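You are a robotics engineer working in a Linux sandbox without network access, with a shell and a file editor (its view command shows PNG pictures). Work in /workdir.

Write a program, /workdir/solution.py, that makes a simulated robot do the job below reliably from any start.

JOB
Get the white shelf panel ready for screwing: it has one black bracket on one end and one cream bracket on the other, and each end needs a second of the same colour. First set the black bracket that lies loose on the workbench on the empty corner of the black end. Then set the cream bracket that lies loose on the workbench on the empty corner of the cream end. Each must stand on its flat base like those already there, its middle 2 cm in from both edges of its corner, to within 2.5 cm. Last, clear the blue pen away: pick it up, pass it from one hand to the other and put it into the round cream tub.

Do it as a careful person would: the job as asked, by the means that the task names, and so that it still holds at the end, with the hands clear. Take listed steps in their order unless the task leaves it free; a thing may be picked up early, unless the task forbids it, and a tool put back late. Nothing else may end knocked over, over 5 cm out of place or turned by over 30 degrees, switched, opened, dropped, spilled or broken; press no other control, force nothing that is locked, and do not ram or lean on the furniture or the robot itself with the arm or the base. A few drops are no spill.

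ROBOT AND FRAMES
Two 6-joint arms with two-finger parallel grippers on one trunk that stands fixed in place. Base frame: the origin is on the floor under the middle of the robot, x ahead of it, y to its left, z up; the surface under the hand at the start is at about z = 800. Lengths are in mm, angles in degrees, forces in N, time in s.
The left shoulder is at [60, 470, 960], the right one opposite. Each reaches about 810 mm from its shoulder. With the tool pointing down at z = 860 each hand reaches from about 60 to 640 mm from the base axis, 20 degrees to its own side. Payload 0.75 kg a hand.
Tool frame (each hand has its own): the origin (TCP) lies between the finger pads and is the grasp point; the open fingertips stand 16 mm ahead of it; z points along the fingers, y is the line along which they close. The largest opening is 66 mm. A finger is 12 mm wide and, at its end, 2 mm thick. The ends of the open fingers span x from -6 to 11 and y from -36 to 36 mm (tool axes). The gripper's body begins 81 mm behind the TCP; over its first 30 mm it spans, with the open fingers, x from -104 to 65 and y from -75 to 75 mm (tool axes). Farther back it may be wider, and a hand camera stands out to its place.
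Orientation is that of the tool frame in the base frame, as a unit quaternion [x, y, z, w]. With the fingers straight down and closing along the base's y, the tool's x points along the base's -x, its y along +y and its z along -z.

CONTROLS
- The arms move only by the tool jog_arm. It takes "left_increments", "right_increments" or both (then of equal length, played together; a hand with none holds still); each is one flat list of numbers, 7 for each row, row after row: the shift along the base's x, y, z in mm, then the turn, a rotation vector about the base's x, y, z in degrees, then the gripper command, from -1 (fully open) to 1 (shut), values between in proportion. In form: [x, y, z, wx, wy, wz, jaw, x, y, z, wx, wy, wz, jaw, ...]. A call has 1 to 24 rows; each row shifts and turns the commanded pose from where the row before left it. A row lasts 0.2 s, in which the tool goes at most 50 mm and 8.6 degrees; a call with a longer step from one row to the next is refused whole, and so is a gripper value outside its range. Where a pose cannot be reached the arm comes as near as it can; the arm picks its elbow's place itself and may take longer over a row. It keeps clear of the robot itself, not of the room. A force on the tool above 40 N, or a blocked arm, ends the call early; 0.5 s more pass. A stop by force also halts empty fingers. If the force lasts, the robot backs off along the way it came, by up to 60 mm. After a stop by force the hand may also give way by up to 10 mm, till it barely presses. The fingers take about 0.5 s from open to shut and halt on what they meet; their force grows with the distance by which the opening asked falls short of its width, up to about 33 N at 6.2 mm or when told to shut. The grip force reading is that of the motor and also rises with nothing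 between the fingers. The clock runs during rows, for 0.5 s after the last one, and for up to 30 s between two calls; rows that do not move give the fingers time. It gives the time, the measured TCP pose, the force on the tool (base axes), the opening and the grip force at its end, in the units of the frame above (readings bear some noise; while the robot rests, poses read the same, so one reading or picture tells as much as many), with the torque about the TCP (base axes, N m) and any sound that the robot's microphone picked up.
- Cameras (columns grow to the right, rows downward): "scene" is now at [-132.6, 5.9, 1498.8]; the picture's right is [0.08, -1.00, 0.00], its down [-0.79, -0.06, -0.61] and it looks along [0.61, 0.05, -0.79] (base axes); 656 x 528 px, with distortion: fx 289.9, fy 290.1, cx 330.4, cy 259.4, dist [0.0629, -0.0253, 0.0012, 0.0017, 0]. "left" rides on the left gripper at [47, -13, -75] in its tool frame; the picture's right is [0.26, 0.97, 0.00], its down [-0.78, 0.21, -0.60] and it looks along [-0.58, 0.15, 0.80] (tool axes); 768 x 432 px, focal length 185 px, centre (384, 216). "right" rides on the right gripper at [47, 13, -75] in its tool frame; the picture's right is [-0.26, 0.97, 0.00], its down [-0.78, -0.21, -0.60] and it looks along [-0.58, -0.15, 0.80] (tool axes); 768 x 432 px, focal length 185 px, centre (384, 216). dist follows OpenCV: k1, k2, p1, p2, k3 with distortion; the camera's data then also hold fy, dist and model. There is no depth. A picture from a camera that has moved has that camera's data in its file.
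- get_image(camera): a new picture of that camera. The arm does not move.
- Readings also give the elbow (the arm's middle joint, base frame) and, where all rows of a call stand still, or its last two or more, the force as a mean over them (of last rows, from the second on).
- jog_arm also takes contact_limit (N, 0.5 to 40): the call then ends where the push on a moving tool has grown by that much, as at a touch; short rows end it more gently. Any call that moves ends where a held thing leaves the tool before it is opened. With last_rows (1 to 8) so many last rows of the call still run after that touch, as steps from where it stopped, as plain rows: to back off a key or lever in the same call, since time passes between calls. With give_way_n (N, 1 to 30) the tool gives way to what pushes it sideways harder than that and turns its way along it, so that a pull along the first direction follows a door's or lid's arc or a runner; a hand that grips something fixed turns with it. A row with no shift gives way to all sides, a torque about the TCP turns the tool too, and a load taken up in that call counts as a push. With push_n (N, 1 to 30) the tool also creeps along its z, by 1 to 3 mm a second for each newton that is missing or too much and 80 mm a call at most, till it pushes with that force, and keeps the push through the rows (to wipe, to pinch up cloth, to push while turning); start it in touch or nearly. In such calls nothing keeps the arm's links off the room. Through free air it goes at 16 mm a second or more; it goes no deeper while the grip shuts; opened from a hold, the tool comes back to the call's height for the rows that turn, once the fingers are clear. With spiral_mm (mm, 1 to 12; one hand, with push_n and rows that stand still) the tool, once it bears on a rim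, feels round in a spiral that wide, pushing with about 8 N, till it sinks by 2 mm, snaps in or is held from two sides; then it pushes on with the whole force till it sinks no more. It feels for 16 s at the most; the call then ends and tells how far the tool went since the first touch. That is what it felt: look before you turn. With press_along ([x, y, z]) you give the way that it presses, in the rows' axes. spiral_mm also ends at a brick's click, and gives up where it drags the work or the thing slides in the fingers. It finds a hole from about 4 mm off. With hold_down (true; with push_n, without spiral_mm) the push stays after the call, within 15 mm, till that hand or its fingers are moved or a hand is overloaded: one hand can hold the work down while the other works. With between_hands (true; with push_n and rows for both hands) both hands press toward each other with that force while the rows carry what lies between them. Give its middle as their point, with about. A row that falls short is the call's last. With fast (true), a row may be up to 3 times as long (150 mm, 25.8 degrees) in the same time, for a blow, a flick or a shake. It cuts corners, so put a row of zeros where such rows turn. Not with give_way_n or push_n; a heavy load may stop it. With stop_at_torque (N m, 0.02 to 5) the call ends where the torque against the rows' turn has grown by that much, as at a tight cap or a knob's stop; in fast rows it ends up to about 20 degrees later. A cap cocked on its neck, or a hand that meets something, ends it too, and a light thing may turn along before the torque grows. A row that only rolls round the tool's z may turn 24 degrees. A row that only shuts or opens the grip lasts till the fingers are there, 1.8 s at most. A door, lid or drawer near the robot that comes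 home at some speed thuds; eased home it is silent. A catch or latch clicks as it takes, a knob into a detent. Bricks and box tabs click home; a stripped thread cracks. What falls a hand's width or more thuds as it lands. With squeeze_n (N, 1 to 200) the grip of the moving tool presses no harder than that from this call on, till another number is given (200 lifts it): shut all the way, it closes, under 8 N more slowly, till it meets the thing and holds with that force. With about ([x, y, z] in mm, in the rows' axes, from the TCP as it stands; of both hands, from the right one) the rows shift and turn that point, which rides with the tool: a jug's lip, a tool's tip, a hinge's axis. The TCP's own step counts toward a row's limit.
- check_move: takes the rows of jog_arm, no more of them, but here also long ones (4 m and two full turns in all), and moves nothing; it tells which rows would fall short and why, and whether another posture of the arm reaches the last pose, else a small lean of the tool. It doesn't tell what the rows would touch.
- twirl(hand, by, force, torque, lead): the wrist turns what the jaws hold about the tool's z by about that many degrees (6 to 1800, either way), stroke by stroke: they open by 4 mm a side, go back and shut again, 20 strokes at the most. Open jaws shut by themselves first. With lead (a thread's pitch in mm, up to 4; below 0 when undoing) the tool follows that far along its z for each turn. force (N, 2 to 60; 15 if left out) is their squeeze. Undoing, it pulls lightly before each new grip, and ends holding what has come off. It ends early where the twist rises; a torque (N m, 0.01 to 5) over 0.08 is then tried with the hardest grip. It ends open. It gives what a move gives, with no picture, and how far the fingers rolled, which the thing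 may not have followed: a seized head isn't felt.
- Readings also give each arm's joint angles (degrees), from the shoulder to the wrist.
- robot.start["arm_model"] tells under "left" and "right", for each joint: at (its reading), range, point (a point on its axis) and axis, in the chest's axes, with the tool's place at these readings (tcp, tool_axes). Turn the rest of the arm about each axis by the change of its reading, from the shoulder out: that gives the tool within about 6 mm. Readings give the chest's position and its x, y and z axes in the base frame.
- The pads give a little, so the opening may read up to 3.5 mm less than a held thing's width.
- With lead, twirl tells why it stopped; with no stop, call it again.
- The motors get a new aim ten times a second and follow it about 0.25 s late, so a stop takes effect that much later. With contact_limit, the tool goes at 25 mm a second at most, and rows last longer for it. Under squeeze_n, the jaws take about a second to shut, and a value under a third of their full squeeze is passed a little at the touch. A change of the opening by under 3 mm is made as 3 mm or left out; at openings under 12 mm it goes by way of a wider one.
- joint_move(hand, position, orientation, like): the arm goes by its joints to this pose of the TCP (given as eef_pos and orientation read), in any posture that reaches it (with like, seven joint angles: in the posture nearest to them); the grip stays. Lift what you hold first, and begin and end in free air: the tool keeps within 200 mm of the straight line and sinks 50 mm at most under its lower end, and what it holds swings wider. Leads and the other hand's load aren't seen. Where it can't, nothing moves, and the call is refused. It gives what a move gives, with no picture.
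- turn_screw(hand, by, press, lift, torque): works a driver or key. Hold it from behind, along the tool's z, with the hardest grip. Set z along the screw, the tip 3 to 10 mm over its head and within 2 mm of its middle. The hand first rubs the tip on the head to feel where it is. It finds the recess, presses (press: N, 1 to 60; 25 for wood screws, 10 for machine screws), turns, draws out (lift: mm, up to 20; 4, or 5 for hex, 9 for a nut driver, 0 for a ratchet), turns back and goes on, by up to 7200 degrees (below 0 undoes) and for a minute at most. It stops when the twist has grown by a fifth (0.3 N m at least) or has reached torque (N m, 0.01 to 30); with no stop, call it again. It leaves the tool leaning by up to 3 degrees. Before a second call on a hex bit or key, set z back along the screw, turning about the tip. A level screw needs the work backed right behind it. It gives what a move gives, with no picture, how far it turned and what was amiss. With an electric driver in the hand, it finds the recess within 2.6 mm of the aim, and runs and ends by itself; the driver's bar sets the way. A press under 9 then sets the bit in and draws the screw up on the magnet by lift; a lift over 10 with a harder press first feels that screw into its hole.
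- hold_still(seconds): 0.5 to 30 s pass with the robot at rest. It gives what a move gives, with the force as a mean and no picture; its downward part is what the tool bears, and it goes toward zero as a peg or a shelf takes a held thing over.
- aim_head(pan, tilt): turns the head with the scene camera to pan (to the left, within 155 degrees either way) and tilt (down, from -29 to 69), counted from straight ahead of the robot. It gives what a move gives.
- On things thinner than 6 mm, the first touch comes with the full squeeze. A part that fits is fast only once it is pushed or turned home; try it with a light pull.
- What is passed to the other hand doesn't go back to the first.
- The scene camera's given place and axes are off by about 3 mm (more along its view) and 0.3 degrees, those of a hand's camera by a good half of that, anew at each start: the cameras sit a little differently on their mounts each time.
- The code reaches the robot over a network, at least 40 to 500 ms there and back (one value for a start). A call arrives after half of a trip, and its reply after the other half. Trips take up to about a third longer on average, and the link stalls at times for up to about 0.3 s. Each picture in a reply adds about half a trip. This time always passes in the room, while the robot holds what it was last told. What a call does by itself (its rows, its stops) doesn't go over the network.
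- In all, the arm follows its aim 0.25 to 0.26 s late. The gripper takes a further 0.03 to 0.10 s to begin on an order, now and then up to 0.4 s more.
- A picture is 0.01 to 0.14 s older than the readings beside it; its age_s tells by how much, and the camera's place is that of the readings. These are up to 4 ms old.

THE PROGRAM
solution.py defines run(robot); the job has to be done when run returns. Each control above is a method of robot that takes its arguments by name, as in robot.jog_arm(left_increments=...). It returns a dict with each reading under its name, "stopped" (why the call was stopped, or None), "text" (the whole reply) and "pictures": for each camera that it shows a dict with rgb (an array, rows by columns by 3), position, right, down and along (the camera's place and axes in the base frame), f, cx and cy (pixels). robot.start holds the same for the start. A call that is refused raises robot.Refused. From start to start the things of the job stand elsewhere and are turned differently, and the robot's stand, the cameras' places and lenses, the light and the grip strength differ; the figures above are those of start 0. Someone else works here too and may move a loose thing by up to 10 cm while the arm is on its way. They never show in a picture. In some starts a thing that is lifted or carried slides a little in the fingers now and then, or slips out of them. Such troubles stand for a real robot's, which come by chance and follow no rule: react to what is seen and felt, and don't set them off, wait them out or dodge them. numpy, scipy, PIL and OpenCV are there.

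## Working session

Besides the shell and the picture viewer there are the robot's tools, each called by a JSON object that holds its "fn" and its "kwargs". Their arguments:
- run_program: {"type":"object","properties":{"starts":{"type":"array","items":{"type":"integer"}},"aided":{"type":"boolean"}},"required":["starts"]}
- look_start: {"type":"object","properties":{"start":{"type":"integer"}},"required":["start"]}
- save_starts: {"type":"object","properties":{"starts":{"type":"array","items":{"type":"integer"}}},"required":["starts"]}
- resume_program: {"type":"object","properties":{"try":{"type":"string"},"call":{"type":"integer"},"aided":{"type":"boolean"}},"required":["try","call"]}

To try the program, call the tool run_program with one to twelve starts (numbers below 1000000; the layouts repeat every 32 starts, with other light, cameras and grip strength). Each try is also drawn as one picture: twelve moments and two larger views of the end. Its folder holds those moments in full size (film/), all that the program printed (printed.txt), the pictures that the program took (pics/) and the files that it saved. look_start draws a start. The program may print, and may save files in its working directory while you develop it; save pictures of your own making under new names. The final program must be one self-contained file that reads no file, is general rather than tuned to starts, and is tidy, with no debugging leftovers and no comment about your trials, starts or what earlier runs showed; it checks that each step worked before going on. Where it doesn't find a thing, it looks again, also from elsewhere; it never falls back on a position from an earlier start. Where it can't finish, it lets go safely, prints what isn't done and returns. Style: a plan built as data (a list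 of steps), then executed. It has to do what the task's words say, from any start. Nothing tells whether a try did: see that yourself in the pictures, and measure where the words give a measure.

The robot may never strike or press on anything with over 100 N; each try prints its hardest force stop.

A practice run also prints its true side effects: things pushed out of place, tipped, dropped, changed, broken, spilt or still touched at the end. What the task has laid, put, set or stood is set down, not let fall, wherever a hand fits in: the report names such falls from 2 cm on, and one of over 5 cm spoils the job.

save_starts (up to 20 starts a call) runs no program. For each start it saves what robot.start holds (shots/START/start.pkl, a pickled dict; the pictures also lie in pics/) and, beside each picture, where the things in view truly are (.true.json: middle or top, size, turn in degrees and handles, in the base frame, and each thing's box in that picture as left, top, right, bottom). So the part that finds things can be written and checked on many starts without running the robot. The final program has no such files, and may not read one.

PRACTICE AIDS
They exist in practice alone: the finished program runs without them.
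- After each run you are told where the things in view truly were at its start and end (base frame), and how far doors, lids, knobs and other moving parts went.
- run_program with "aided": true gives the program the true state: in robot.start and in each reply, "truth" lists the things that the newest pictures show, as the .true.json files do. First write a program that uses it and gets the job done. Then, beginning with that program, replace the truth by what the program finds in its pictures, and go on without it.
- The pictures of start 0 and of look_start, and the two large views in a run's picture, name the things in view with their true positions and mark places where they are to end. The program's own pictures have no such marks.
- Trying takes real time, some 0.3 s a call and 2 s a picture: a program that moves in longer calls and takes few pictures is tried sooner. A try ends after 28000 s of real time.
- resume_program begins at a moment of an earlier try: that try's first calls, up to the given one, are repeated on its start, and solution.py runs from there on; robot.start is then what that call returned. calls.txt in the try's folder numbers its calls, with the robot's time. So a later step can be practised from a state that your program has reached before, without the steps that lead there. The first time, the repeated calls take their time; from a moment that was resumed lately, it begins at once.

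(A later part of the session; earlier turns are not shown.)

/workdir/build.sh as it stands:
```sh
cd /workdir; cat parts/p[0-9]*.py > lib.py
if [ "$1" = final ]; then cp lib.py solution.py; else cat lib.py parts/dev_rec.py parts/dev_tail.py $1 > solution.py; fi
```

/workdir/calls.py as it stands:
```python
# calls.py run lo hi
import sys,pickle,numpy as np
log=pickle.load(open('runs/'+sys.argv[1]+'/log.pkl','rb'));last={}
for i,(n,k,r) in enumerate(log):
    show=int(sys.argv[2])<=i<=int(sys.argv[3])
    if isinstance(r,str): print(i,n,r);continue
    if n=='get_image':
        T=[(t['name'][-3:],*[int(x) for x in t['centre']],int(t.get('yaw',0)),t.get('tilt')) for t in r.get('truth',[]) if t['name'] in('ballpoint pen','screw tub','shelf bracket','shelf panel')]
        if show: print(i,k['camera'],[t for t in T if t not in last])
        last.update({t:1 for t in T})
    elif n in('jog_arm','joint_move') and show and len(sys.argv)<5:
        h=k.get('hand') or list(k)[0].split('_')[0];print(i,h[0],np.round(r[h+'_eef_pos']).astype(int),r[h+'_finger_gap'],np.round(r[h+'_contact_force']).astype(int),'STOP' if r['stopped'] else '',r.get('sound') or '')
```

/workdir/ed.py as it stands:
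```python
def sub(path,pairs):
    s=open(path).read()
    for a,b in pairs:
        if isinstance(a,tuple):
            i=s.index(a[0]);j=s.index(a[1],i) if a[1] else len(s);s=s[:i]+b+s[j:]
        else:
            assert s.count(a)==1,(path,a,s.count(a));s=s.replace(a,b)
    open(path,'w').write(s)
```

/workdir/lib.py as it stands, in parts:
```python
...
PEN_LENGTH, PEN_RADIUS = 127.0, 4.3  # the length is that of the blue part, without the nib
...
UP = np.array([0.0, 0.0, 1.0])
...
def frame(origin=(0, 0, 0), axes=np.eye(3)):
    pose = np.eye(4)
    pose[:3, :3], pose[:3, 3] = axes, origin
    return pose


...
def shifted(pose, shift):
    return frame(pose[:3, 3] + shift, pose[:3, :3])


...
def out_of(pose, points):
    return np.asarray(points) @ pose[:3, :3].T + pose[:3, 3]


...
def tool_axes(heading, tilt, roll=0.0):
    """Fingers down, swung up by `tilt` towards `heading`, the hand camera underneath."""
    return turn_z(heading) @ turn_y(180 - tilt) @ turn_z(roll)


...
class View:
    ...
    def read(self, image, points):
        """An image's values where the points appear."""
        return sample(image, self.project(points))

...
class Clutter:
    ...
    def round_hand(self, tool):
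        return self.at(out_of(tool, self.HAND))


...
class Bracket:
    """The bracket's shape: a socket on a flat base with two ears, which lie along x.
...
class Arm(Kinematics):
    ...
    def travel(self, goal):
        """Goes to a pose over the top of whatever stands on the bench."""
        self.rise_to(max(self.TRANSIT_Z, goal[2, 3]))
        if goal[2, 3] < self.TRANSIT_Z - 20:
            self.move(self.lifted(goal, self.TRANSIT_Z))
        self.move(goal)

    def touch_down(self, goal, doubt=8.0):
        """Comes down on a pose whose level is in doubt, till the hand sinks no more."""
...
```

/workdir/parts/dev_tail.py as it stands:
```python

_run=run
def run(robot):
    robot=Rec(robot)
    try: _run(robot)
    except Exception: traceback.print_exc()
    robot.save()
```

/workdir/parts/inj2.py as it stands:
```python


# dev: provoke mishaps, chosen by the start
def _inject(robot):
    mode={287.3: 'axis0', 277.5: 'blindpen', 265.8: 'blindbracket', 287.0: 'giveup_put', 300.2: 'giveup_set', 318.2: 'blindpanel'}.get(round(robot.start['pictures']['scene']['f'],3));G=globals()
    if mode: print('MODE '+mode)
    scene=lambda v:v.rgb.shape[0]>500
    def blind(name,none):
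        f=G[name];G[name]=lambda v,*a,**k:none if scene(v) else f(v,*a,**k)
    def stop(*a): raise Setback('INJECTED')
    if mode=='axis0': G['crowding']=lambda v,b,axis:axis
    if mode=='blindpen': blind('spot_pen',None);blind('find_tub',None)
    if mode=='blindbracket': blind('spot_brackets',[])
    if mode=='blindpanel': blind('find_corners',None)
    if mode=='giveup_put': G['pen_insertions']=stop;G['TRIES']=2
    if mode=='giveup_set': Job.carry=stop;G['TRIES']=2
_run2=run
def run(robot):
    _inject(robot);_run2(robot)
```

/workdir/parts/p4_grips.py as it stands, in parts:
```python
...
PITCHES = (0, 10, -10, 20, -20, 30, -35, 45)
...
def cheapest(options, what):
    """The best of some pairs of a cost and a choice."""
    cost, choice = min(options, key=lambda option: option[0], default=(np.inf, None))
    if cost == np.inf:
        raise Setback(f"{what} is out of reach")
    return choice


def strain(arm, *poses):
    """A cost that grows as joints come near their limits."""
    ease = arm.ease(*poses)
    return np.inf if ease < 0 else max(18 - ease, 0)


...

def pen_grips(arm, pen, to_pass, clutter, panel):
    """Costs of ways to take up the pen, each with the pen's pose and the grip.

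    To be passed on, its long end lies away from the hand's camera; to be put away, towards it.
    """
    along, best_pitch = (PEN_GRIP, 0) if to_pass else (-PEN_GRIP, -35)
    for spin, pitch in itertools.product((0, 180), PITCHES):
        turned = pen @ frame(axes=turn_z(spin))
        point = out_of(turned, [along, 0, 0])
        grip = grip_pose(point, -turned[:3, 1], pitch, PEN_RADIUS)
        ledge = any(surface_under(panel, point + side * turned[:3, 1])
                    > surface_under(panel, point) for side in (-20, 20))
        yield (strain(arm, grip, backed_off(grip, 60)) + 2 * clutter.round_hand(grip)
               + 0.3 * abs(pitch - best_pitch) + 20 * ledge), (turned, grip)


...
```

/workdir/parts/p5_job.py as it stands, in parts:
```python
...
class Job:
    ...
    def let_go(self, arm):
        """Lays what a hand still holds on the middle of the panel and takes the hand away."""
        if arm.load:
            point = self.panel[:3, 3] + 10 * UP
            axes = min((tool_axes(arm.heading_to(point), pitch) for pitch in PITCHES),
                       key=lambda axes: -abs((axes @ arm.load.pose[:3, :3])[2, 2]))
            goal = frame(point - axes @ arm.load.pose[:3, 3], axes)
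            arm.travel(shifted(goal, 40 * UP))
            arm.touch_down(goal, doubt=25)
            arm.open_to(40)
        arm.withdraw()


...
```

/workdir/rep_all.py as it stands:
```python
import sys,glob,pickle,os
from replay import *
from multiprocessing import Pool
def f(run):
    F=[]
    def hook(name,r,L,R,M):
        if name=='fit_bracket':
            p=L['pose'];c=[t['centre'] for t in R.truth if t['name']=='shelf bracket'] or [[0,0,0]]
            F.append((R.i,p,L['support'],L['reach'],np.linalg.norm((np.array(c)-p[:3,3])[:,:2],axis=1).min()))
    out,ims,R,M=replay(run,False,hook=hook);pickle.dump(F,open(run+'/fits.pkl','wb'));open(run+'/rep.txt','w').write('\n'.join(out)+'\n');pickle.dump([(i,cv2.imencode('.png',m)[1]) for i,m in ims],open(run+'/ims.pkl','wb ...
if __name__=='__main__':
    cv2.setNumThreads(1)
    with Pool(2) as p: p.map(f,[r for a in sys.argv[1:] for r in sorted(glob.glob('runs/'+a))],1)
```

{"fn": "run_program", "kwargs": {"starts": [18,46,41,43,44,45,47,48], "aided": true}}

```text
start 18: the program ran to its end; ended at 294 s after 191 calls; force stops 0; side effects: none; picture: runs/014_start18/film.png
truly, at the start (base frame, mm): shelf bracket middle [428.0, -360.0, 809.0], turned -161.0 degrees; shelf panel face top [432.0, -93.0, 810.0], turned -45.0 degrees; shelf bracket middle [503.0, 40.0, 809.0], turned -90.0 degrees; ballpoint pen middle [374.0, -227.0, 804.0], turned 95.0 degrees; screw tub middle [706.0, 129.0, 843.0], turned 169.0 degrees; shelf bracket middle [292.0, -9.0, 819.0], turned -90.0 degrees; shelf panel middle [432.0, -93.0, 805.0], turned -45.0 degrees; shelf bracket middle [579.0, -179.0, 819.0], turned -135.0 degrees; crumpled paper wipe middle [485.0, 308.0, 812.0], its own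 corners [[469.0, 355.0, 808.0], [452.0, 250.0, 805.0], [525.0, 261.0, 813.0], [500.0, 368.0, 815.0]], 67% lying open
truly, at the end (base frame, mm): shelf bracket middle [507.0, -237.0, 819.0], turned 109.0 degrees; shelf panel face top [432.0, -93.0, 810.0], turned -45.0 degrees; shelf bracket middle [357.0, 51.0, 819.0], turned -93.0 degrees; ballpoint pen middle [691.0, 136.0, 862.0], turned -3.0 degrees; screw tub middle [706.0, 129.0, 843.0], turned 169.0 degrees; screw box middle [414.0, 480.0, 828.0], turned -66.0 degrees; notched plastic strip middle [464.0, 586.0, 801.0], turned -64.0 degrees; pincers handle middle [498.0, 356.0, 804.0], turned to -0.0 degrees (shut 0.0, open 30.0); plastic sliver middle [529.0, 451.0, 803.0], turned -61.0 degrees; crumpled paper wipe middle [485.0, 308.0, 812.0], its own corners [[469.0, 355.0, 808.0], [452.0, 250.0, 805.0], [525.0, 261.0, 813.0], [500.0, 368.0, 815.0]], 67% lying open; steel pincers middle [493.0, 342.0, 805.0], turned -155.0 degrees
truly, parts that move: pincers handle turns from 0 (shut) to 30 (open) degrees: -0 at the start, -0 to -0 on the way, -0 at the end; spray button slides from 0 (shut) to 4 (open) mm: -0 at the start, -0 to -0 on the way, -0 at the end; tape hook slides from 0 (shut) to 400 (open) mm: -0 at the start, -0 to -0 on the way, -0 at the end; tape lock slides from 0 (shut) to 7 (open) mm: 0 at the start, 0 to 0 on the way, 0 at the end
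Setback: the right arm stopped in row 8 (right hand): the held thing left the tool; the commanded pose is now the measured one

start 46: the program ran to its end; ended at 239 s after 164 calls; force stops 0; side effects: none; picture: runs/014_start46/film.png
truly, at the start (base frame, mm): shelf bracket middle [390.0, -316.0, 809.0], turned 171.0 degrees; shelf panel face top [382.0, -43.0, 810.0], turned -45.0 degrees; shelf bracket middle [453.0, 90.0, 809.0], turned -90.0 degrees; ballpoint pen middle [324.0, -177.0, 804.0], turned 95.0 degrees; screw tub middle [613.0, 155.0, 843.0], turned -177.0 degrees; shelf bracket middle [242.0, 41.0, 819.0], turned -90.0 degrees; shelf panel middle [382.0, -43.0, 805.0], turned -45.0 degrees; shelf bracket middle [529.0, -129.0, 819.0], turned -135.0 degrees; crumpled paper wipe middle [435.0, 357.0, 812.0], its own corners [[419.0, 405.0, 808.0], [402.0, 300.0, 805.0], [475.0, 311.0, 813.0], [450.0, 418.0, 815.0]], 67% lying open; wrist loop middle [669.0, -166.0, 803.0]; tape measure middle [671.0, -94.0, 818.0], turned 50.0 degrees; long drawer board middle [626.0, -504.0, 885.0], turned -6.0 degrees; long drawer board middle [626.0, -502.0, 875.0], turned -6.0 degrees; long drawer board middle [628.0, -503.0, 865.0], turned -6.0 degrees; steel pincers middle [443.0, 392.0, 805.0], turned -155.0 degrees; pincers handle middle [448.0, 406.0, 804.0], turned to -0.0 degrees (shut 0.0, open 30.0)
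truly, at the end (base frame, mm): shelf bracket middle [458.0, -187.0, 819.0], turned 97.0 degrees; shelf panel face top [383.0, -43.0, 810.0], turned -45.0 degrees; shelf bracket middle [308.0, 99.0, 819.0], turned -105.0 degrees; ballpoint pen middle [597.0, 162.0, 863.0], turned -28.0 degrees; screw tub middle [613.0, 155.0, 843.0], turned -177.0 degrees; screw box middle [365.0, 529.0, 828.0], turned -66.0 degrees; crumpled paper wipe middle [435.0, 357.0, 812.0], its own corners [[419.0, 405.0, 808.0], [402.0, 300.0, 805.0], [475.0, 311.0, 813.0], [450.0, 418.0, 815.0]], 67% lying open; pincers handle middle [448.0, 406.0, 804.0], turned to -0.0 degrees (shut 0.0, open 30.0); steel pincers middle [443.0, 392.0, 805.0], turned -155.0 degrees; plastic sliver middle [479.0, 501.0, 803.0], turned -61.0 degrees; notched plastic strip middle [414.0, 636.0, 801.0], turned -64.0 degrees; long drawer board middle [626.0, -504.0, 885.0], turned -6.0 degrees; long drawer board middle [626.0, -502.0, 875.0], turned -6.0 degrees; marking gauge strip middle [556.0, 396.0, 804.0], turned -102.0 degrees; long drawer board middle [628.0, -503.0, 865.0], turned -6.0 degrees; long drawer board middle [627.0, -499.0, 855.0], turned -6.0 degrees
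truly, parts that move: pincers handle turns from 0 (shut) to 30 (open) degrees: -0 at the start, -0 to -0 on the way, -0 at the end; spray button slides from 0 (shut) to 4 (open) mm: -0 at the start, -0 to -0 on the way, -0 at the end; tape hook slides from 0 (shut) to 400 (open) mm: -0 at the start, -0 to -0 on the way, -0 at the end; tape lock slides from 0 (shut) to 7 (open) mm: 0 at the start, 0 to 0 on the way, 0 at the end

start 41: the program ran to its end; ended at 240 s after 166 calls; force stops 0; side effects: none; picture: runs/014_start41/film.png
truly, at the start (base frame, mm): shelf bracket middle [387.0, -375.0, 809.0], turned -27.0 degrees; shelf panel face top [382.0, -93.0, 810.0], turned -45.0 degrees; shelf bracket middle [453.0, 40.0, 809.0], turned -90.0 degrees; ballpoint pen middle [324.0, -227.0, 804.0], turned 95.0 degrees; screw tub middle [618.0, 7.0, 843.0], turned -2.0 degrees; shelf bracket middle [242.0, -9.0, 819.0], turned -90.0 degrees; shelf panel middle [382.0, -93.0, 805.0], turned -45.0 degrees; crumpled paper wipe middle [435.0, 308.0, 812.0], its own corners [[419.0, 355.0, 808.0], [402.0, 250.0, 805.0], [475.0, 261.0, 813.0], [450.0, 368.0, 815.0]], 67% lying open; shelf bracket middle [529.0, -179.0, 819.0], turned -135.0 degrees; steel pincers middle [443.0, 342.0, 805.0], turned -155.0 degrees; pincers handle middle [448.0, 356.0, 804.0], turned to -0.0 degrees (shut 0.0, open 30.0); spray button middle [705.0, 41.0, 915.0], slid to -0.0 (shut 0.0, open 4.0)
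truly, at the end (base frame, mm): shelf bracket middle [453.0, -235.0, 819.0], turned -14.0 degrees; shelf panel face top [382.0, -93.0, 810.0], turned -45.0 degrees; shelf bracket middle [310.0, 56.0, 819.0], turned -30.0 degrees; ballpoint pen middle [604.0, 18.0, 864.0], turned -41.0 degrees; screw tub middle [618.0, 7.0, 843.0], turned -2.0 degrees; screw box middle [364.0, 480.0, 828.0], turned -66.0 degrees; notched plastic strip middle [414.0, 586.0, 801.0], turned -64.0 degrees; plastic sliver middle [479.0, 451.0, 803.0], turned -61.0 degrees; pincers handle middle [448.0, 356.0, 804.0], turned to -0.0 degrees (shut 0.0, open 30.0); crumpled paper wipe middle [435.0, 308.0, 812.0], its own corners [[419.0, 355.0, 808.0], [402.0, 250.0, 805.0], [475.0, 261.0, 813.0], [450.0, 368.0, 815.0]], 67% lying open; steel pincers middle [443.0, 342.0, 805.0], turned -155.0 degrees; long drawer board middle [626.0, -553.0, 885.0], turned -6.0 degrees; long drawer board middle [626.0, -551.0, 875.0], turned -6.0 degrees; long drawer board middle [628.0, -553.0, 865.0], turned -6.0 degrees; marking gauge strip middle [556.0, 346.0, 804.0], turned -102.0 degrees; long drawer board middle [627.0, -549.0, 855.0], turned -6.0 degrees
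truly, parts that move: pincers handle turns from 0 (shut) to 30 (open) degrees: -0 at the start, -0 to -0 on the way, -0 at the end; spray button slides from 0 (shut) to 4 (open) mm: -0 at the start, -0 to -0 on the way, -0 at the end; tape hook slides from 0 (shut) to 400 (open) mm: -0 at the start, -0 to -0 on the way, -0 at the end; tape lock slides from 0 (shut) to 7 (open) mm: 0 at the start, 0 to 0 on the way, 0 at the end
MODE axis0

start 43: the program ran to its end; ended at 396 s after 231 calls; force stops 0; side effects: none; picture: runs/014_start43/film.png
truly, at the start (base frame, mm): shelf bracket middle [359.0, -268.0, 809.0], turned -56.0 degrees; shelf panel face top [382.0, -43.0, 810.0], turned -45.0 degrees; shelf bracket middle [453.0, 90.0, 809.0], turned -90.0 degrees; ballpoint pen middle [324.0, -177.0, 804.0], turned 95.0 degrees; screw tub middle [577.0, 185.0, 843.0], turned 90.0 degrees; shelf bracket middle [242.0, 41.0, 819.0], turned -90.0 degrees; shelf panel middle [382.0, -43.0, 805.0], turned -45.0 degrees; shelf bracket middle [529.0, -129.0, 819.0], turned -135.0 degrees; crumpled paper wipe middle [435.0, 357.0, 812.0], its own corners [[419.0, 405.0, 808.0], [402.0, 300.0, 805.0], [475.0, 311.0, 813.0], [450.0, 418.0, 815.0]], 67% lying open; tape measure middle [671.0, -94.0, 818.0], turned 50.0 degrees; wrist loop middle [669.0, -166.0, 803.0]; steel pincers middle [443.0, 392.0, 805.0], turned -155.0 degrees; pincers handle middle [448.0, 406.0, 804.0], turned to 0.0 degrees (shut 0.0, open 30.0)
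truly, at the end (base frame, mm): shelf bracket middle [456.0, -186.0, 819.0], turned -84.0 degrees; shelf panel face top [383.0, -43.0, 810.0], turned -45.0 degrees; shelf bracket middle [308.0, 100.0, 819.0], turned -91.0 degrees; ballpoint pen middle [560.0, 184.0, 863.0], turned 15.0 degrees; screw tub middle [578.0, 185.0, 843.0], turned 90.0 degrees; screw box middle [365.0, 529.0, 828.0], turned -66.0 degrees; crumpled paper wipe middle [435.0, 357.0, 812.0], its own corners [[419.0, 405.0, 808.0], [402.0, 300.0, 805.0], [475.0, 311.0, 813.0], [450.0, 418.0, 815.0]], 67% lying open; pincers handle middle [448.0, 406.0, 804.0], turned to 0.0 degrees (shut 0.0, open 30.0); steel pincers middle [443.0, 392.0, 805.0], turned -155.0 degrees; plastic sliver middle [479.0, 501.0, 803.0], turned -61.0 degrees; notched plastic strip middle [414.0, 636.0, 801.0], turned -64.0 degrees; long drawer board middle [626.0, -504.0, 885.0], turned -6.0 degrees; long drawer board middle [626.0, -502.0, 875.0], turned -6.0 degrees; marking gauge strip middle [556.0, 396.0, 804.0], turned -102.0 degrees; long drawer board middle [628.0, -503.0, 865.0], turned -6.0 degrees; long drawer board middle [627.0, -499.0, 855.0], turned -6.0 degrees
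truly, parts that move: pincers handle turns from 0 (shut) to 30 (open) degrees: 0 at the start, 0 to 0 on the way, 0 at the end; spray button slides from 0 (shut) to 4 (open) mm: -0 at the start, -0 to -0 on the way, -0 at the end; tape hook slides from 0 (shut) to 400 (open) mm: -0 at the start, -0 to -0 on the way, -0 at the end; tape lock slides from 0 (shut) to 7 (open) mm: 0 at the start, 0 to 0 on the way, 0 at the end
MODE blindpen
Setback: the right arm stopped in row 7 (right hand): the held thing left the tool; the commanded pose is now the measured one

start 44: the program ran to its end; ended at 339 s after 227 calls; force stops 0; side effects: none; picture: runs/014_start44/film.png
truly, at the start (base frame, mm): shelf bracket middle [371.0, -425.0, 809.0], turned 131.0 degrees; shelf panel face top [382.0, -143.0, 810.0], turned -45.0 degrees; shelf bracket middle [453.0, -10.0, 809.0], turned -90.0 degrees; ballpoint pen middle [324.0, -277.0, 804.0], turned 95.0 degrees; screw tub middle [615.0, 71.0, 843.0], turned -74.0 degrees; shelf bracket middle [242.0, -59.0, 819.0], turned -90.0 degrees; shelf panel middle [382.0, -143.0, 805.0], turned -45.0 degrees; crumpled paper wipe middle [435.0, 258.0, 812.0], its own corners [[419.0, 305.0, 808.0], [402.0, 200.0, 805.0], [475.0, 211.0, 813.0], [450.0, 318.0, 815.0]], 67% lying open; shelf bracket middle [529.0, -229.0, 819.0], turned -135.0 degrees; steel pincers middle [443.0, 292.0, 805.0], turned -155.0 degrees; pincers handle middle [448.0, 306.0, 804.0], turned to -0.0 degrees (shut 0.0, open 30.0); spray button middle [705.0, -9.0, 915.0], slid to -0.0 (shut 0.0, open 4.0); sprayer collar middle [705.0, -9.0, 898.0], turned 110.0 degrees
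truly, at the end (base frame, mm): shelf bracket middle [455.0, -286.0, 819.0], turned 102.0 degrees; shelf panel face top [380.0, -144.0, 810.0], turned -45.0 degrees; shelf bracket middle [303.0, -2.0, 819.0], turned -80.0 degrees; ballpoint pen middle [614.0, 85.0, 861.0], turned -52.0 degrees; screw tub middle [615.0, 70.0, 843.0], turned -74.0 degrees; screw box middle [364.0, 430.0, 828.0], turned -66.0 degrees; notched plastic strip middle [414.0, 536.0, 801.0], turned -64.0 degrees; plastic sliver middle [479.0, 401.0, 803.0], turned -61.0 degrees; pincers handle middle [448.0, 306.0, 804.0], turned to -0.0 degrees (shut 0.0, open 30.0); steel pincers middle [443.0, 292.0, 805.0], turned -155.0 degrees; crumpled paper wipe middle [435.0, 258.0, 812.0], its own corners [[419.0, 305.0, 808.0], [402.0, 200.0, 805.0], [475.0, 211.0, 813.0], [450.0, 318.0, 815.0]], 67% lying open; long drawer board middle [626.0, -603.0, 885.0], turned -6.0 degrees; long drawer board middle [626.0, -601.0, 875.0], turned -6.0 degrees; long drawer board middle [628.0, -603.0, 865.0], turned -6.0 degrees; marking gauge strip middle [556.0, 296.0, 804.0], turned -102.0 degrees; long drawer board middle [627.0, -599.0, 855.0], turned -6.0 degrees
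truly, parts that move: pincers handle turns from 0 (shut) to 30 (open) degrees: -0 at the start, -0 to -0 on the way, -0 at the end; spray button slides from 0 (shut) to 4 (open) mm: -0 at the start, -0 to -0 on the way, -0 at the end; tape hook slides from 0 (shut) to 400 (open) mm: -0 at the start, -0 to -0 on the way, -0 at the end; tape lock slides from 0 (shut) to 7 (open) mm: 0 at the start, 0 to 0 on the way, 0 at the end
MODE blindbracket

start 45: the program ran to its end; ended at 309 s after 174 calls; force stops 3, the hardest at 40 N; side effects: pen is still touched; spare bracket is still touched; picture: runs/014_start45/film.png
truly, at the start (base frame, mm): shelf bracket middle [365.0, -383.0, 809.0], turned 143.0 degrees; shelf panel face top [382.0, -93.0, 810.0], turned -45.0 degrees; shelf bracket middle [453.0, 40.0, 809.0], turned -90.0 degrees; ballpoint pen middle [324.0, -227.0, 804.0], turned 95.0 degrees; screw tub middle [622.0, 34.0, 843.0], turned 169.0 degrees; shelf bracket middle [242.0, -9.0, 819.0], turned -90.0 degrees; shelf panel middle [382.0, -93.0, 805.0], turned -45.0 degrees; crumpled paper wipe middle [435.0, 307.0, 812.0], its own corners [[419.0, 355.0, 808.0], [402.0, 250.0, 805.0], [475.0, 261.0, 813.0], [450.0, 368.0, 815.0]], 67% lying open; shelf bracket middle [529.0, -179.0, 819.0], turned -135.0 degrees; steel pincers middle [443.0, 342.0, 805.0], turned -155.0 degrees; pincers handle middle [448.0, 356.0, 804.0], turned to 0.0 degrees (shut 0.0, open 30.0)
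truly, at the end (base frame, mm): shelf bracket middle [451.0, -236.0, 820.0], turned 98.0 degrees; shelf panel face top [372.0, -96.0, 810.0], turned -43.0 degrees; shelf bracket middle [285.0, 39.0, 819.0], turned -86.0 degrees; ballpoint pen middle [272.0, 89.0, 825.0], turned -132.0 degrees; screw tub middle [622.0, 34.0, 843.0], turned 169.0 degrees; shelf bracket middle [230.0, -17.0, 819.0], turned -88.0 degrees; shelf panel middle [372.0, -96.0, 805.0], turned -43.0 degrees; crumpled paper wipe middle [435.0, 307.0, 812.0], its own corners [[419.0, 355.0, 808.0], [402.0, 250.0, 805.0], [475.0, 261.0, 813.0], [450.0, 368.0, 815.0]], 67% lying open; shelf bracket middle [521.0, -178.0, 819.0], turned -133.0 degrees; plastic chip middle [607.0, -80.0, 801.0], turned -70.0 degrees; marking gauge strip middle [556.0, 346.0, 804.0], turned -102.0 degrees; long drawer board middle [626.0, -554.0, 885.0], turned -6.0 degrees; small spray bottle middle [705.0, 40.0, 851.0], turned 110.0 degrees; long drawer board middle [626.0, -552.0, 875.0], turned -6.0 degrees; sprayer collar middle [705.0, 40.0, 898.0], turned 110.0 degrees; spray button middle [705.0, 40.0, 915.0], slid to -0.0 (shut 0.0, open 4.0)
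truly, parts that move: pincers handle turns from 0 (shut) to 30 (open) degrees: 0 at the start, 0 to 0 on the way, 0 at the end; spray button slides from 0 (shut) to 4 (open) mm: -0 at the start, -0 to -0 on the way, -0 at the end; tape hook slides from 0 (shut) to 400 (open) mm: -0 at the start, -0 to -0 on the way, -0 at the end; tape lock slides from 0 (shut) to 7 (open) mm: 0 at the start, 0 to 0 on the way, 0 at the end
MODE giveup_put
Setback: the pen is not in sight
Setback: INJECTED
Setback: the left arm stopped in row 3 (left hand): the force on the tool passed its limit at 40 N (the readings are from after the stop); the commanded pose is now the measured one
Setback: the left arm stopped in row 8 (left hand): the force on the tool passed its limit at 40 N (the readings are from after the stop); the commanded pose is now the measured one
Setback: the left arm stopped in row 4 (left hand): the force on the tool passed its limit at 40 N (the readings are from after the stop); the commanded pose is now the measured one
Not done: pass the pen from one hand to the other and put it into the tub
Not done: see that both brackets still stand on their corners

start 47: the program ran to its end; ended at 77 s after 54 calls; force stops 0; side effects: none; picture: runs/014_start47/film.png
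truly, at the start (base frame, mm): shelf bracket middle [423.0, -331.0, 809.0], turned -80.0 degrees; shelf panel face top [382.0, -93.0, 810.0], turned -45.0 degrees; shelf bracket middle [453.0, 40.0, 809.0], turned -90.0 degrees; ballpoint pen middle [324.0, -227.0, 804.0], turned 95.0 degrees; screw tub middle [612.0, -4.0, 843.0], turned -100.0 degrees; shelf bracket middle [242.0, -9.0, 819.0], turned -90.0 degrees; shelf bracket middle [529.0, -179.0, 819.0], turned -135.0 degrees; shelf panel middle [382.0, -93.0, 805.0], turned -45.0 degrees; crumpled paper wipe middle [435.0, 307.0, 812.0], its own corners [[419.0, 355.0, 808.0], [402.0, 250.0, 805.0], [475.0, 261.0, 813.0], [450.0, 368.0, 815.0]], 67% lying open; wrist loop middle [669.0, -216.0, 803.0]; tape measure middle [671.0, -144.0, 818.0], turned 50.0 degrees; long drawer board middle [626.0, -554.0, 885.0], turned -6.0 degrees; steel pincers middle [443.0, 342.0, 805.0], turned -155.0 degrees; pincers handle middle [448.0, 356.0, 804.0], turned to -0.0 degrees (shut 0.0, open 30.0); long drawer board middle [626.0, -552.0, 875.0], turned -6.0 degrees; long drawer board middle [628.0, -553.0, 865.0], turned -6.0 degrees
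truly, at the end (base frame, mm): shelf bracket middle [376.0, -89.0, 819.0], turned 52.0 degrees; shelf panel face top [382.0, -93.0, 810.0], turned -45.0 degrees; shelf bracket middle [453.0, 40.0, 809.0], turned -90.0 degrees; ballpoint pen middle [324.0, -227.0, 804.0], turned 95.0 degrees; screw tub middle [612.0, -4.0, 843.0], turned -100.0 degrees; screw box middle [365.0, 479.0, 828.0], turned -66.0 degrees; notched plastic strip middle [414.0, 586.0, 801.0], turned -64.0 degrees; plastic sliver middle [479.0, 451.0, 803.0], turned -61.0 degrees; pincers handle middle [448.0, 356.0, 804.0], turned to -0.0 degrees (shut 0.0, open 30.0); crumpled paper wipe middle [435.0, 307.0, 812.0], its own corners [[419.0, 355.0, 808.0], [402.0, 250.0, 805.0], [475.0, 261.0, 813.0], [450.0, 368.0, 815.0]], 67% lying open; steel pincers middle [443.0, 342.0, 805.0], turned -155.0 degrees; long drawer board middle [626.0, -554.0, 885.0], turned -6.0 degrees; long drawer board middle [626.0, -552.0, 875.0], turned -6.0 degrees; marking gauge strip middle [556.0, 346.0, 804.0], turned -102.0 degrees; long drawer board middle [628.0, -553.0, 865.0], turned -6.0 degrees; long drawer board middle [627.0, -549.0, 855.0], turned -6.0 degrees
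truly, parts that move: pincers handle turns from 0 (shut) to 30 (open) degrees: -0 at the start, -0 to -0 on the way, -0 at the end; spray button slides from 0 (shut) to 4 (open) mm: -0 at the start, -0 to -0 on the way, -0 at the end
MODE giveup_set
Setback: INJECTED
Setback: INJECTED
Not done: set the black bracket on the empty corner of the black end
Not done: set the cream bracket on the empty corner of the cream end
Not done: pass the pen from one hand to the other and put it into the tub
Not done: see that both brackets still stand on their corners

start 48: the program ran to its end; ended at 275 s after 183 calls; force stops 0; side effects: none; picture: runs/014_start48/film.png
truly, at the start (base frame, mm): shelf bracket middle [290.0, -318.0, 809.0], turned -125.0 degrees; shelf panel face top [382.0, -93.0, 810.0], turned -45.0 degrees; shelf bracket middle [453.0, 40.0, 809.0], turned -90.0 degrees; ballpoint pen middle [324.0, -227.0, 804.0], turned 95.0 degrees; screw tub middle [635.0, 125.0, 843.0], turned -162.0 degrees; shelf bracket middle [242.0, -9.0, 819.0], turned -90.0 degrees; shelf panel middle [382.0, -93.0, 805.0], turned -45.0 degrees; shelf bracket middle [529.0, -179.0, 819.0], turned -135.0 degrees; crumpled paper wipe middle [435.0, 308.0, 812.0], its own corners [[419.0, 355.0, 808.0], [402.0, 250.0, 805.0], [475.0, 261.0, 813.0], [450.0, 368.0, 815.0]], 67% lying open; steel pincers middle [443.0, 342.0, 805.0], turned -155.0 degrees; pincers handle middle [448.0, 356.0, 804.0], turned to -0.0 degrees (shut 0.0, open 30.0); tape measure middle [671.0, -144.0, 818.0], turned 50.0 degrees; spray button middle [705.0, 41.0, 915.0], slid to -0.0 (shut 0.0, open 4.0); sprayer collar middle [705.0, 41.0, 898.0], turned 110.0 degrees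; wrist loop middle [669.0, -216.0, 803.0]
truly, at the end (base frame, mm): shelf bracket middle [456.0, -237.0, 819.0], turned 101.0 degrees; shelf panel face top [382.0, -93.0, 810.0], turned -45.0 degrees; shelf bracket middle [312.0, 50.0, 819.0], turned -92.0 degrees; ballpoint pen middle [617.0, 124.0, 863.0], turned 36.0 degrees; screw tub middle [636.0, 125.0, 843.0], turned -162.0 degrees; screw box middle [364.0, 480.0, 828.0], turned -66.0 degrees; notched plastic strip middle [414.0, 586.0, 801.0], turned -64.0 degrees; plastic sliver middle [479.0, 451.0, 803.0], turned -61.0 degrees; pincers handle middle [448.0, 356.0, 804.0], turned to -0.0 degrees (shut 0.0, open 30.0); crumpled paper wipe middle [435.0, 308.0, 812.0], its own corners [[419.0, 355.0, 808.0], [402.0, 250.0, 805.0], [475.0, 261.0, 813.0], [450.0, 368.0, 815.0]], 67% lying open; steel pincers middle [443.0, 342.0, 805.0], turned -155.0 degrees; long drawer board middle [626.0, -553.0, 885.0], turned -6.0 degrees; long drawer board middle [626.0, -551.0, 875.0], turned -6.0 degrees; marking gauge strip middle [556.0, 346.0, 804.0], turned -102.0 degrees; long drawer board middle [628.0, -553.0, 865.0], turned -6.0 degrees; long drawer board middle [627.0, -549.0, 855.0], turned -6.0 degrees
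truly, parts that move: pincers handle turns from 0 (shut) to 30 (open) degrees: -0 at the start, -0 to -0 on the way, -0 at the end; spray button slides from 0 (shut) to 4 (open) mm: -0 at the start, -0 to -0 on the way, -0 at the end; tape hook slides from 0 (shut) to 400 (open) mm: -0 at the start, -0 to -0 on the way, -0 at the end; tape lock slides from 0 (shut) to 7 (open) mm: 0 at the start, 0 to 0 on the way, 0 at the end
MODE blindpanel
```

```bash
cd /workdir; python - <<'E'
from ed import sub
sub('parts/p4_grips.py',[("def pen_grips(",'''def resting_places(arm, panel, clutter):
    """Costs of the tool's poses that lay what the hand holds flat on the panel's bare part."""
    held = arm.load.pose
    half_length = PEN_LENGTH / 2 if arm.load.thing == "pen" else Bracket.EAR[0]
    for along, heading, pitch in itertools.product((-50, 0, 50), range(0, 360, 15), PITCHES):
        axes = tool_axes(heading, pitch)
        slope = abs(axes[2] @ held[:3, 0])
        middle = out_of(panel, [along, 0, 8 + half_length * slope])
        tool = frame(middle - axes @ held[:3, 3], axes)
        yield (strain(arm, tool, shifted(tool, 50 * UP)) + 2 * clutter.round_hand(tool)
               + 100 * slope), tool


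def pen_grips(''')])
sub('parts/p5_job.py',[(('        """Lays what a hand still holds','            arm.touch_down(goal, doubt=25)'),'''        """Lays what a hand still holds on the panel and takes the hand away."""
        if arm.load:
            goal = cheapest(resting_places(arm, self.panel, self.clutter), "the panel")
            arm.travel(shifted(goal, 50 * UP))
''')])
E
(OMP_NUM_THREADS=1 timeout 570 python rep_all.py '014_*' 2>&1 | tail -5); python t_tub.py '014*' | cut -c1-32,70- | head -7; grep -h -A4 'cheapest the tub' runs/014_start4[168]/rep.txt | cut -c1-140; grep -B3 -m1 'not in sight' runs/014_start45/rep.txt | cut -c1-120; python calls.py 014_start45 85 110 t | grep pen; for s in 18 43; do grep -B2 -A2 'held thing' runs/014_start$s/rep.txt | cut -c1-110; done;  grep -h -A2 'touch_down' runs/014_start*/rep.txt | grep fit_br | cut -c1-90
```

```text
014_start18 l off [-7.  7.] with lean 30 tilt 11
014_start41 l off [-6. 11.] with lean 28 tilt 11
014_start43 l off [-9. -1.] with 2 lean 28 tilt 11
014_start44 l off [ 7. 14.] with 7 lean 32 tilt 11
014_start46 l off [-8.  7.] with3 lean 28 tilt 11
014_start48 l off [-10.  -1.] wi21.] -1 lean 28 tilt 11
0 [7.9, 8.3] [-5.4, 6.1] 16.0
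141 cheapest the tub 16.4
143 fit_pen x [-0.  -0.   0.   0.  -0.8  0. ] res 0.1 ends [[0, 1]] err [ 0.  6. 11.]
143 find_tub sup 32 [618.    8.6 807.6] err [-0.  2.  8.]
153 touch_down [13.4  7.9  7.4  6.1  3.8  0.4  0.7  0.1] xy [-1.9  0.7]
154 find_tub sup 24 [619.1   8.2 800. ] err [ 1.  1. -0.]
--
141 cheapest the tub 10.1
143 fit_pen x [ 0.1  0.5 -0.2  0.  -0.1 -0.2] res 0.3 ends [[0, 1]] err [-0.  3.  9.]
143 find_tub sup 30 [610.8 152.3 802.7] err [-2. -3.  3.]
151 touch_down [10.8  6.6  5.1  3.3  2.6  2.6] xy [-1.  -0.1]
152 find_tub sup 27 [611.9 154.7 800.1] err [-1. -0.  0.]
--
154 cheapest the tub 9.5
156 fit_pen x [ 0.  -0.3  0.1 -0.   1.3  0.1] res 0.2 ends [[0, 1]] err [ -4. -11.  10.]
156 find_tub sup 29 [628.5 108.1 808.1] err [ -6. -17.   8.]
170 touch_down [14.3 12.   9.6  8.4  7.5  5.6  3.1  1.4 -1.1 -2.4 -3.4 -3.5] xy [-0.7 -1.2]
171 find_tub sup 21 [647.6 118.2 799.9] err [12. -7. -0.]
96 cheapest the pen 0.0
101 fit_pen x [-2.5  0.5 -0.3  0.   0.   0.9] res 0.2 ends [[1, 1]] err [ 0. -3.  0.]
103 fit_pen unseen
103 >>> Setback: the pen is not in sight
103 right [('pen', 335, -288, 804, 97, 90)]
111 fit_pen x [ 0.4 -1.2  0.   0.   0.   0.2] res 0.3 ends [[1, 1]] err [-4.  2.  1.]
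112 grip right gap 7.8 held [-38.    0.   11.7] q [  36.   27.  101.   -0.   52. -148.] tilt 0
113 >>> Setback: the right arm stopped in row 8 (right hand): the held thing left the tool; the commanded pose
121 corner_marks 0.34 [-5.2 -2.1]
121 corner_marks 0.98 [-8.7  0.2]
128 fit_pen x [-1.   0.1  0.   0.   0.   0.3] res 0.2 ends [[1, 1]] err [-5.  2. -0.]
129 grip right gap 7.7 held [-38.   -0.   11.7] q [  45.   26.  102.   -0.   52. -140.] tilt 0
130 >>> Setback: the right arm stopped in row 7 (right hand): the held thing left the tool; the commanded pose
138 corner_marks 0.39 [-3.6 -3.7]
138 corner_marks 1.24 [-7.5 -2.2]
36 fit_bracket sup 83 black up=1 yaw -74 d [-1.5 -2.3 -5.1] err [-2. -0. -6.]
77 fit_bracket sup 80 black up=1 yaw 87 d [ 0.5  0.3 -1.8] err [4. 2. 3.]
39 fit_bracket sup 54 black up=1 yaw 162 d [-3.3  0.7  2.1] err [-0.  1. -1.]
80 fit_bracket sup 24 cream up=1 yaw 152 d [ 4.1  5.1 -3.7] err [-5. -2. -1.]
35 fit_bracket sup 90 black up=1 yaw 94 d [-2.4 -2.  -3.3] err [-2. -0. -4.]
78 fit_bracket sup 71 cream up=1 yaw 87 d [-0.5  0.2  0.5] err [-4. -1.  2.]
52 fit_bracket sup 83 black up=1 yaw -81 d [-0.2 -0.6  0.2] err [-0. -3. -0.]
139 fit_bracket sup 74 cream up=1 yaw 97 d [-2.   0.8 -0.4] err [ 5. -4.  0.]
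35 fit_bracket sup 61 black up=1 yaw -82 d [-0.3 -0.3  0.6] err [ 2.  0. -0.]
81 fit_bracket sup 64 cream up=1 yaw 87 d [-0.7 -0.6 -3.1] err [-5. -2. -5.]
37 fit_bracket sup 88 black up=1 yaw -85 d [-0.6  0.2 -2.5] err [ 0. -0. -4.]
80 fit_bracket sup 56 cream up=1 yaw 78 d [ 0.9  0.9 -4.4] err [ 2.  7. -0.]
55 fit_bracket sup 87 black up=1 yaw -78 d [-0.3  0.7  1.3] err [-0. -5. -2.]
93 fit_bracket sup 56 cream up=1 yaw 91 d [ 2.9 -0.3 -1.9] err [  1. -10.   6.]
```

```bash
cd /workdir && sed -i "s/\[:2\]\$/[:1]*2/" t_tub.py && grep -n "pics=" t_tub.py && python t_tub.py '014*' | cut -c1-32 | head -6; python - <<'E'
import re
s=open('parts/inj2.py').read()
s=re.sub(r"mode=\{.*?\}\.get","mode={287.0:'giveup_put'}.get",s)
open('parts/inj3.py','w').write(s)
E
sh build.sh parts/inj3.py && python -c "import solution"
```

```text
10:    pics=[i for i in range(i0+1,len(log)) if log[i][0]=='get_image' and log[i][1]['camera']=='scene'][:1]*2
014_start18 l off [ 1. -0.] with
014_start41 l off [-1. -6.] with
014_start43 l off [-1. -2.] with
014_start44 l off [4. 2.] with s
014_start46 l off [ 2. -7.] with
014_start48 l off [-0. -6.] with
```

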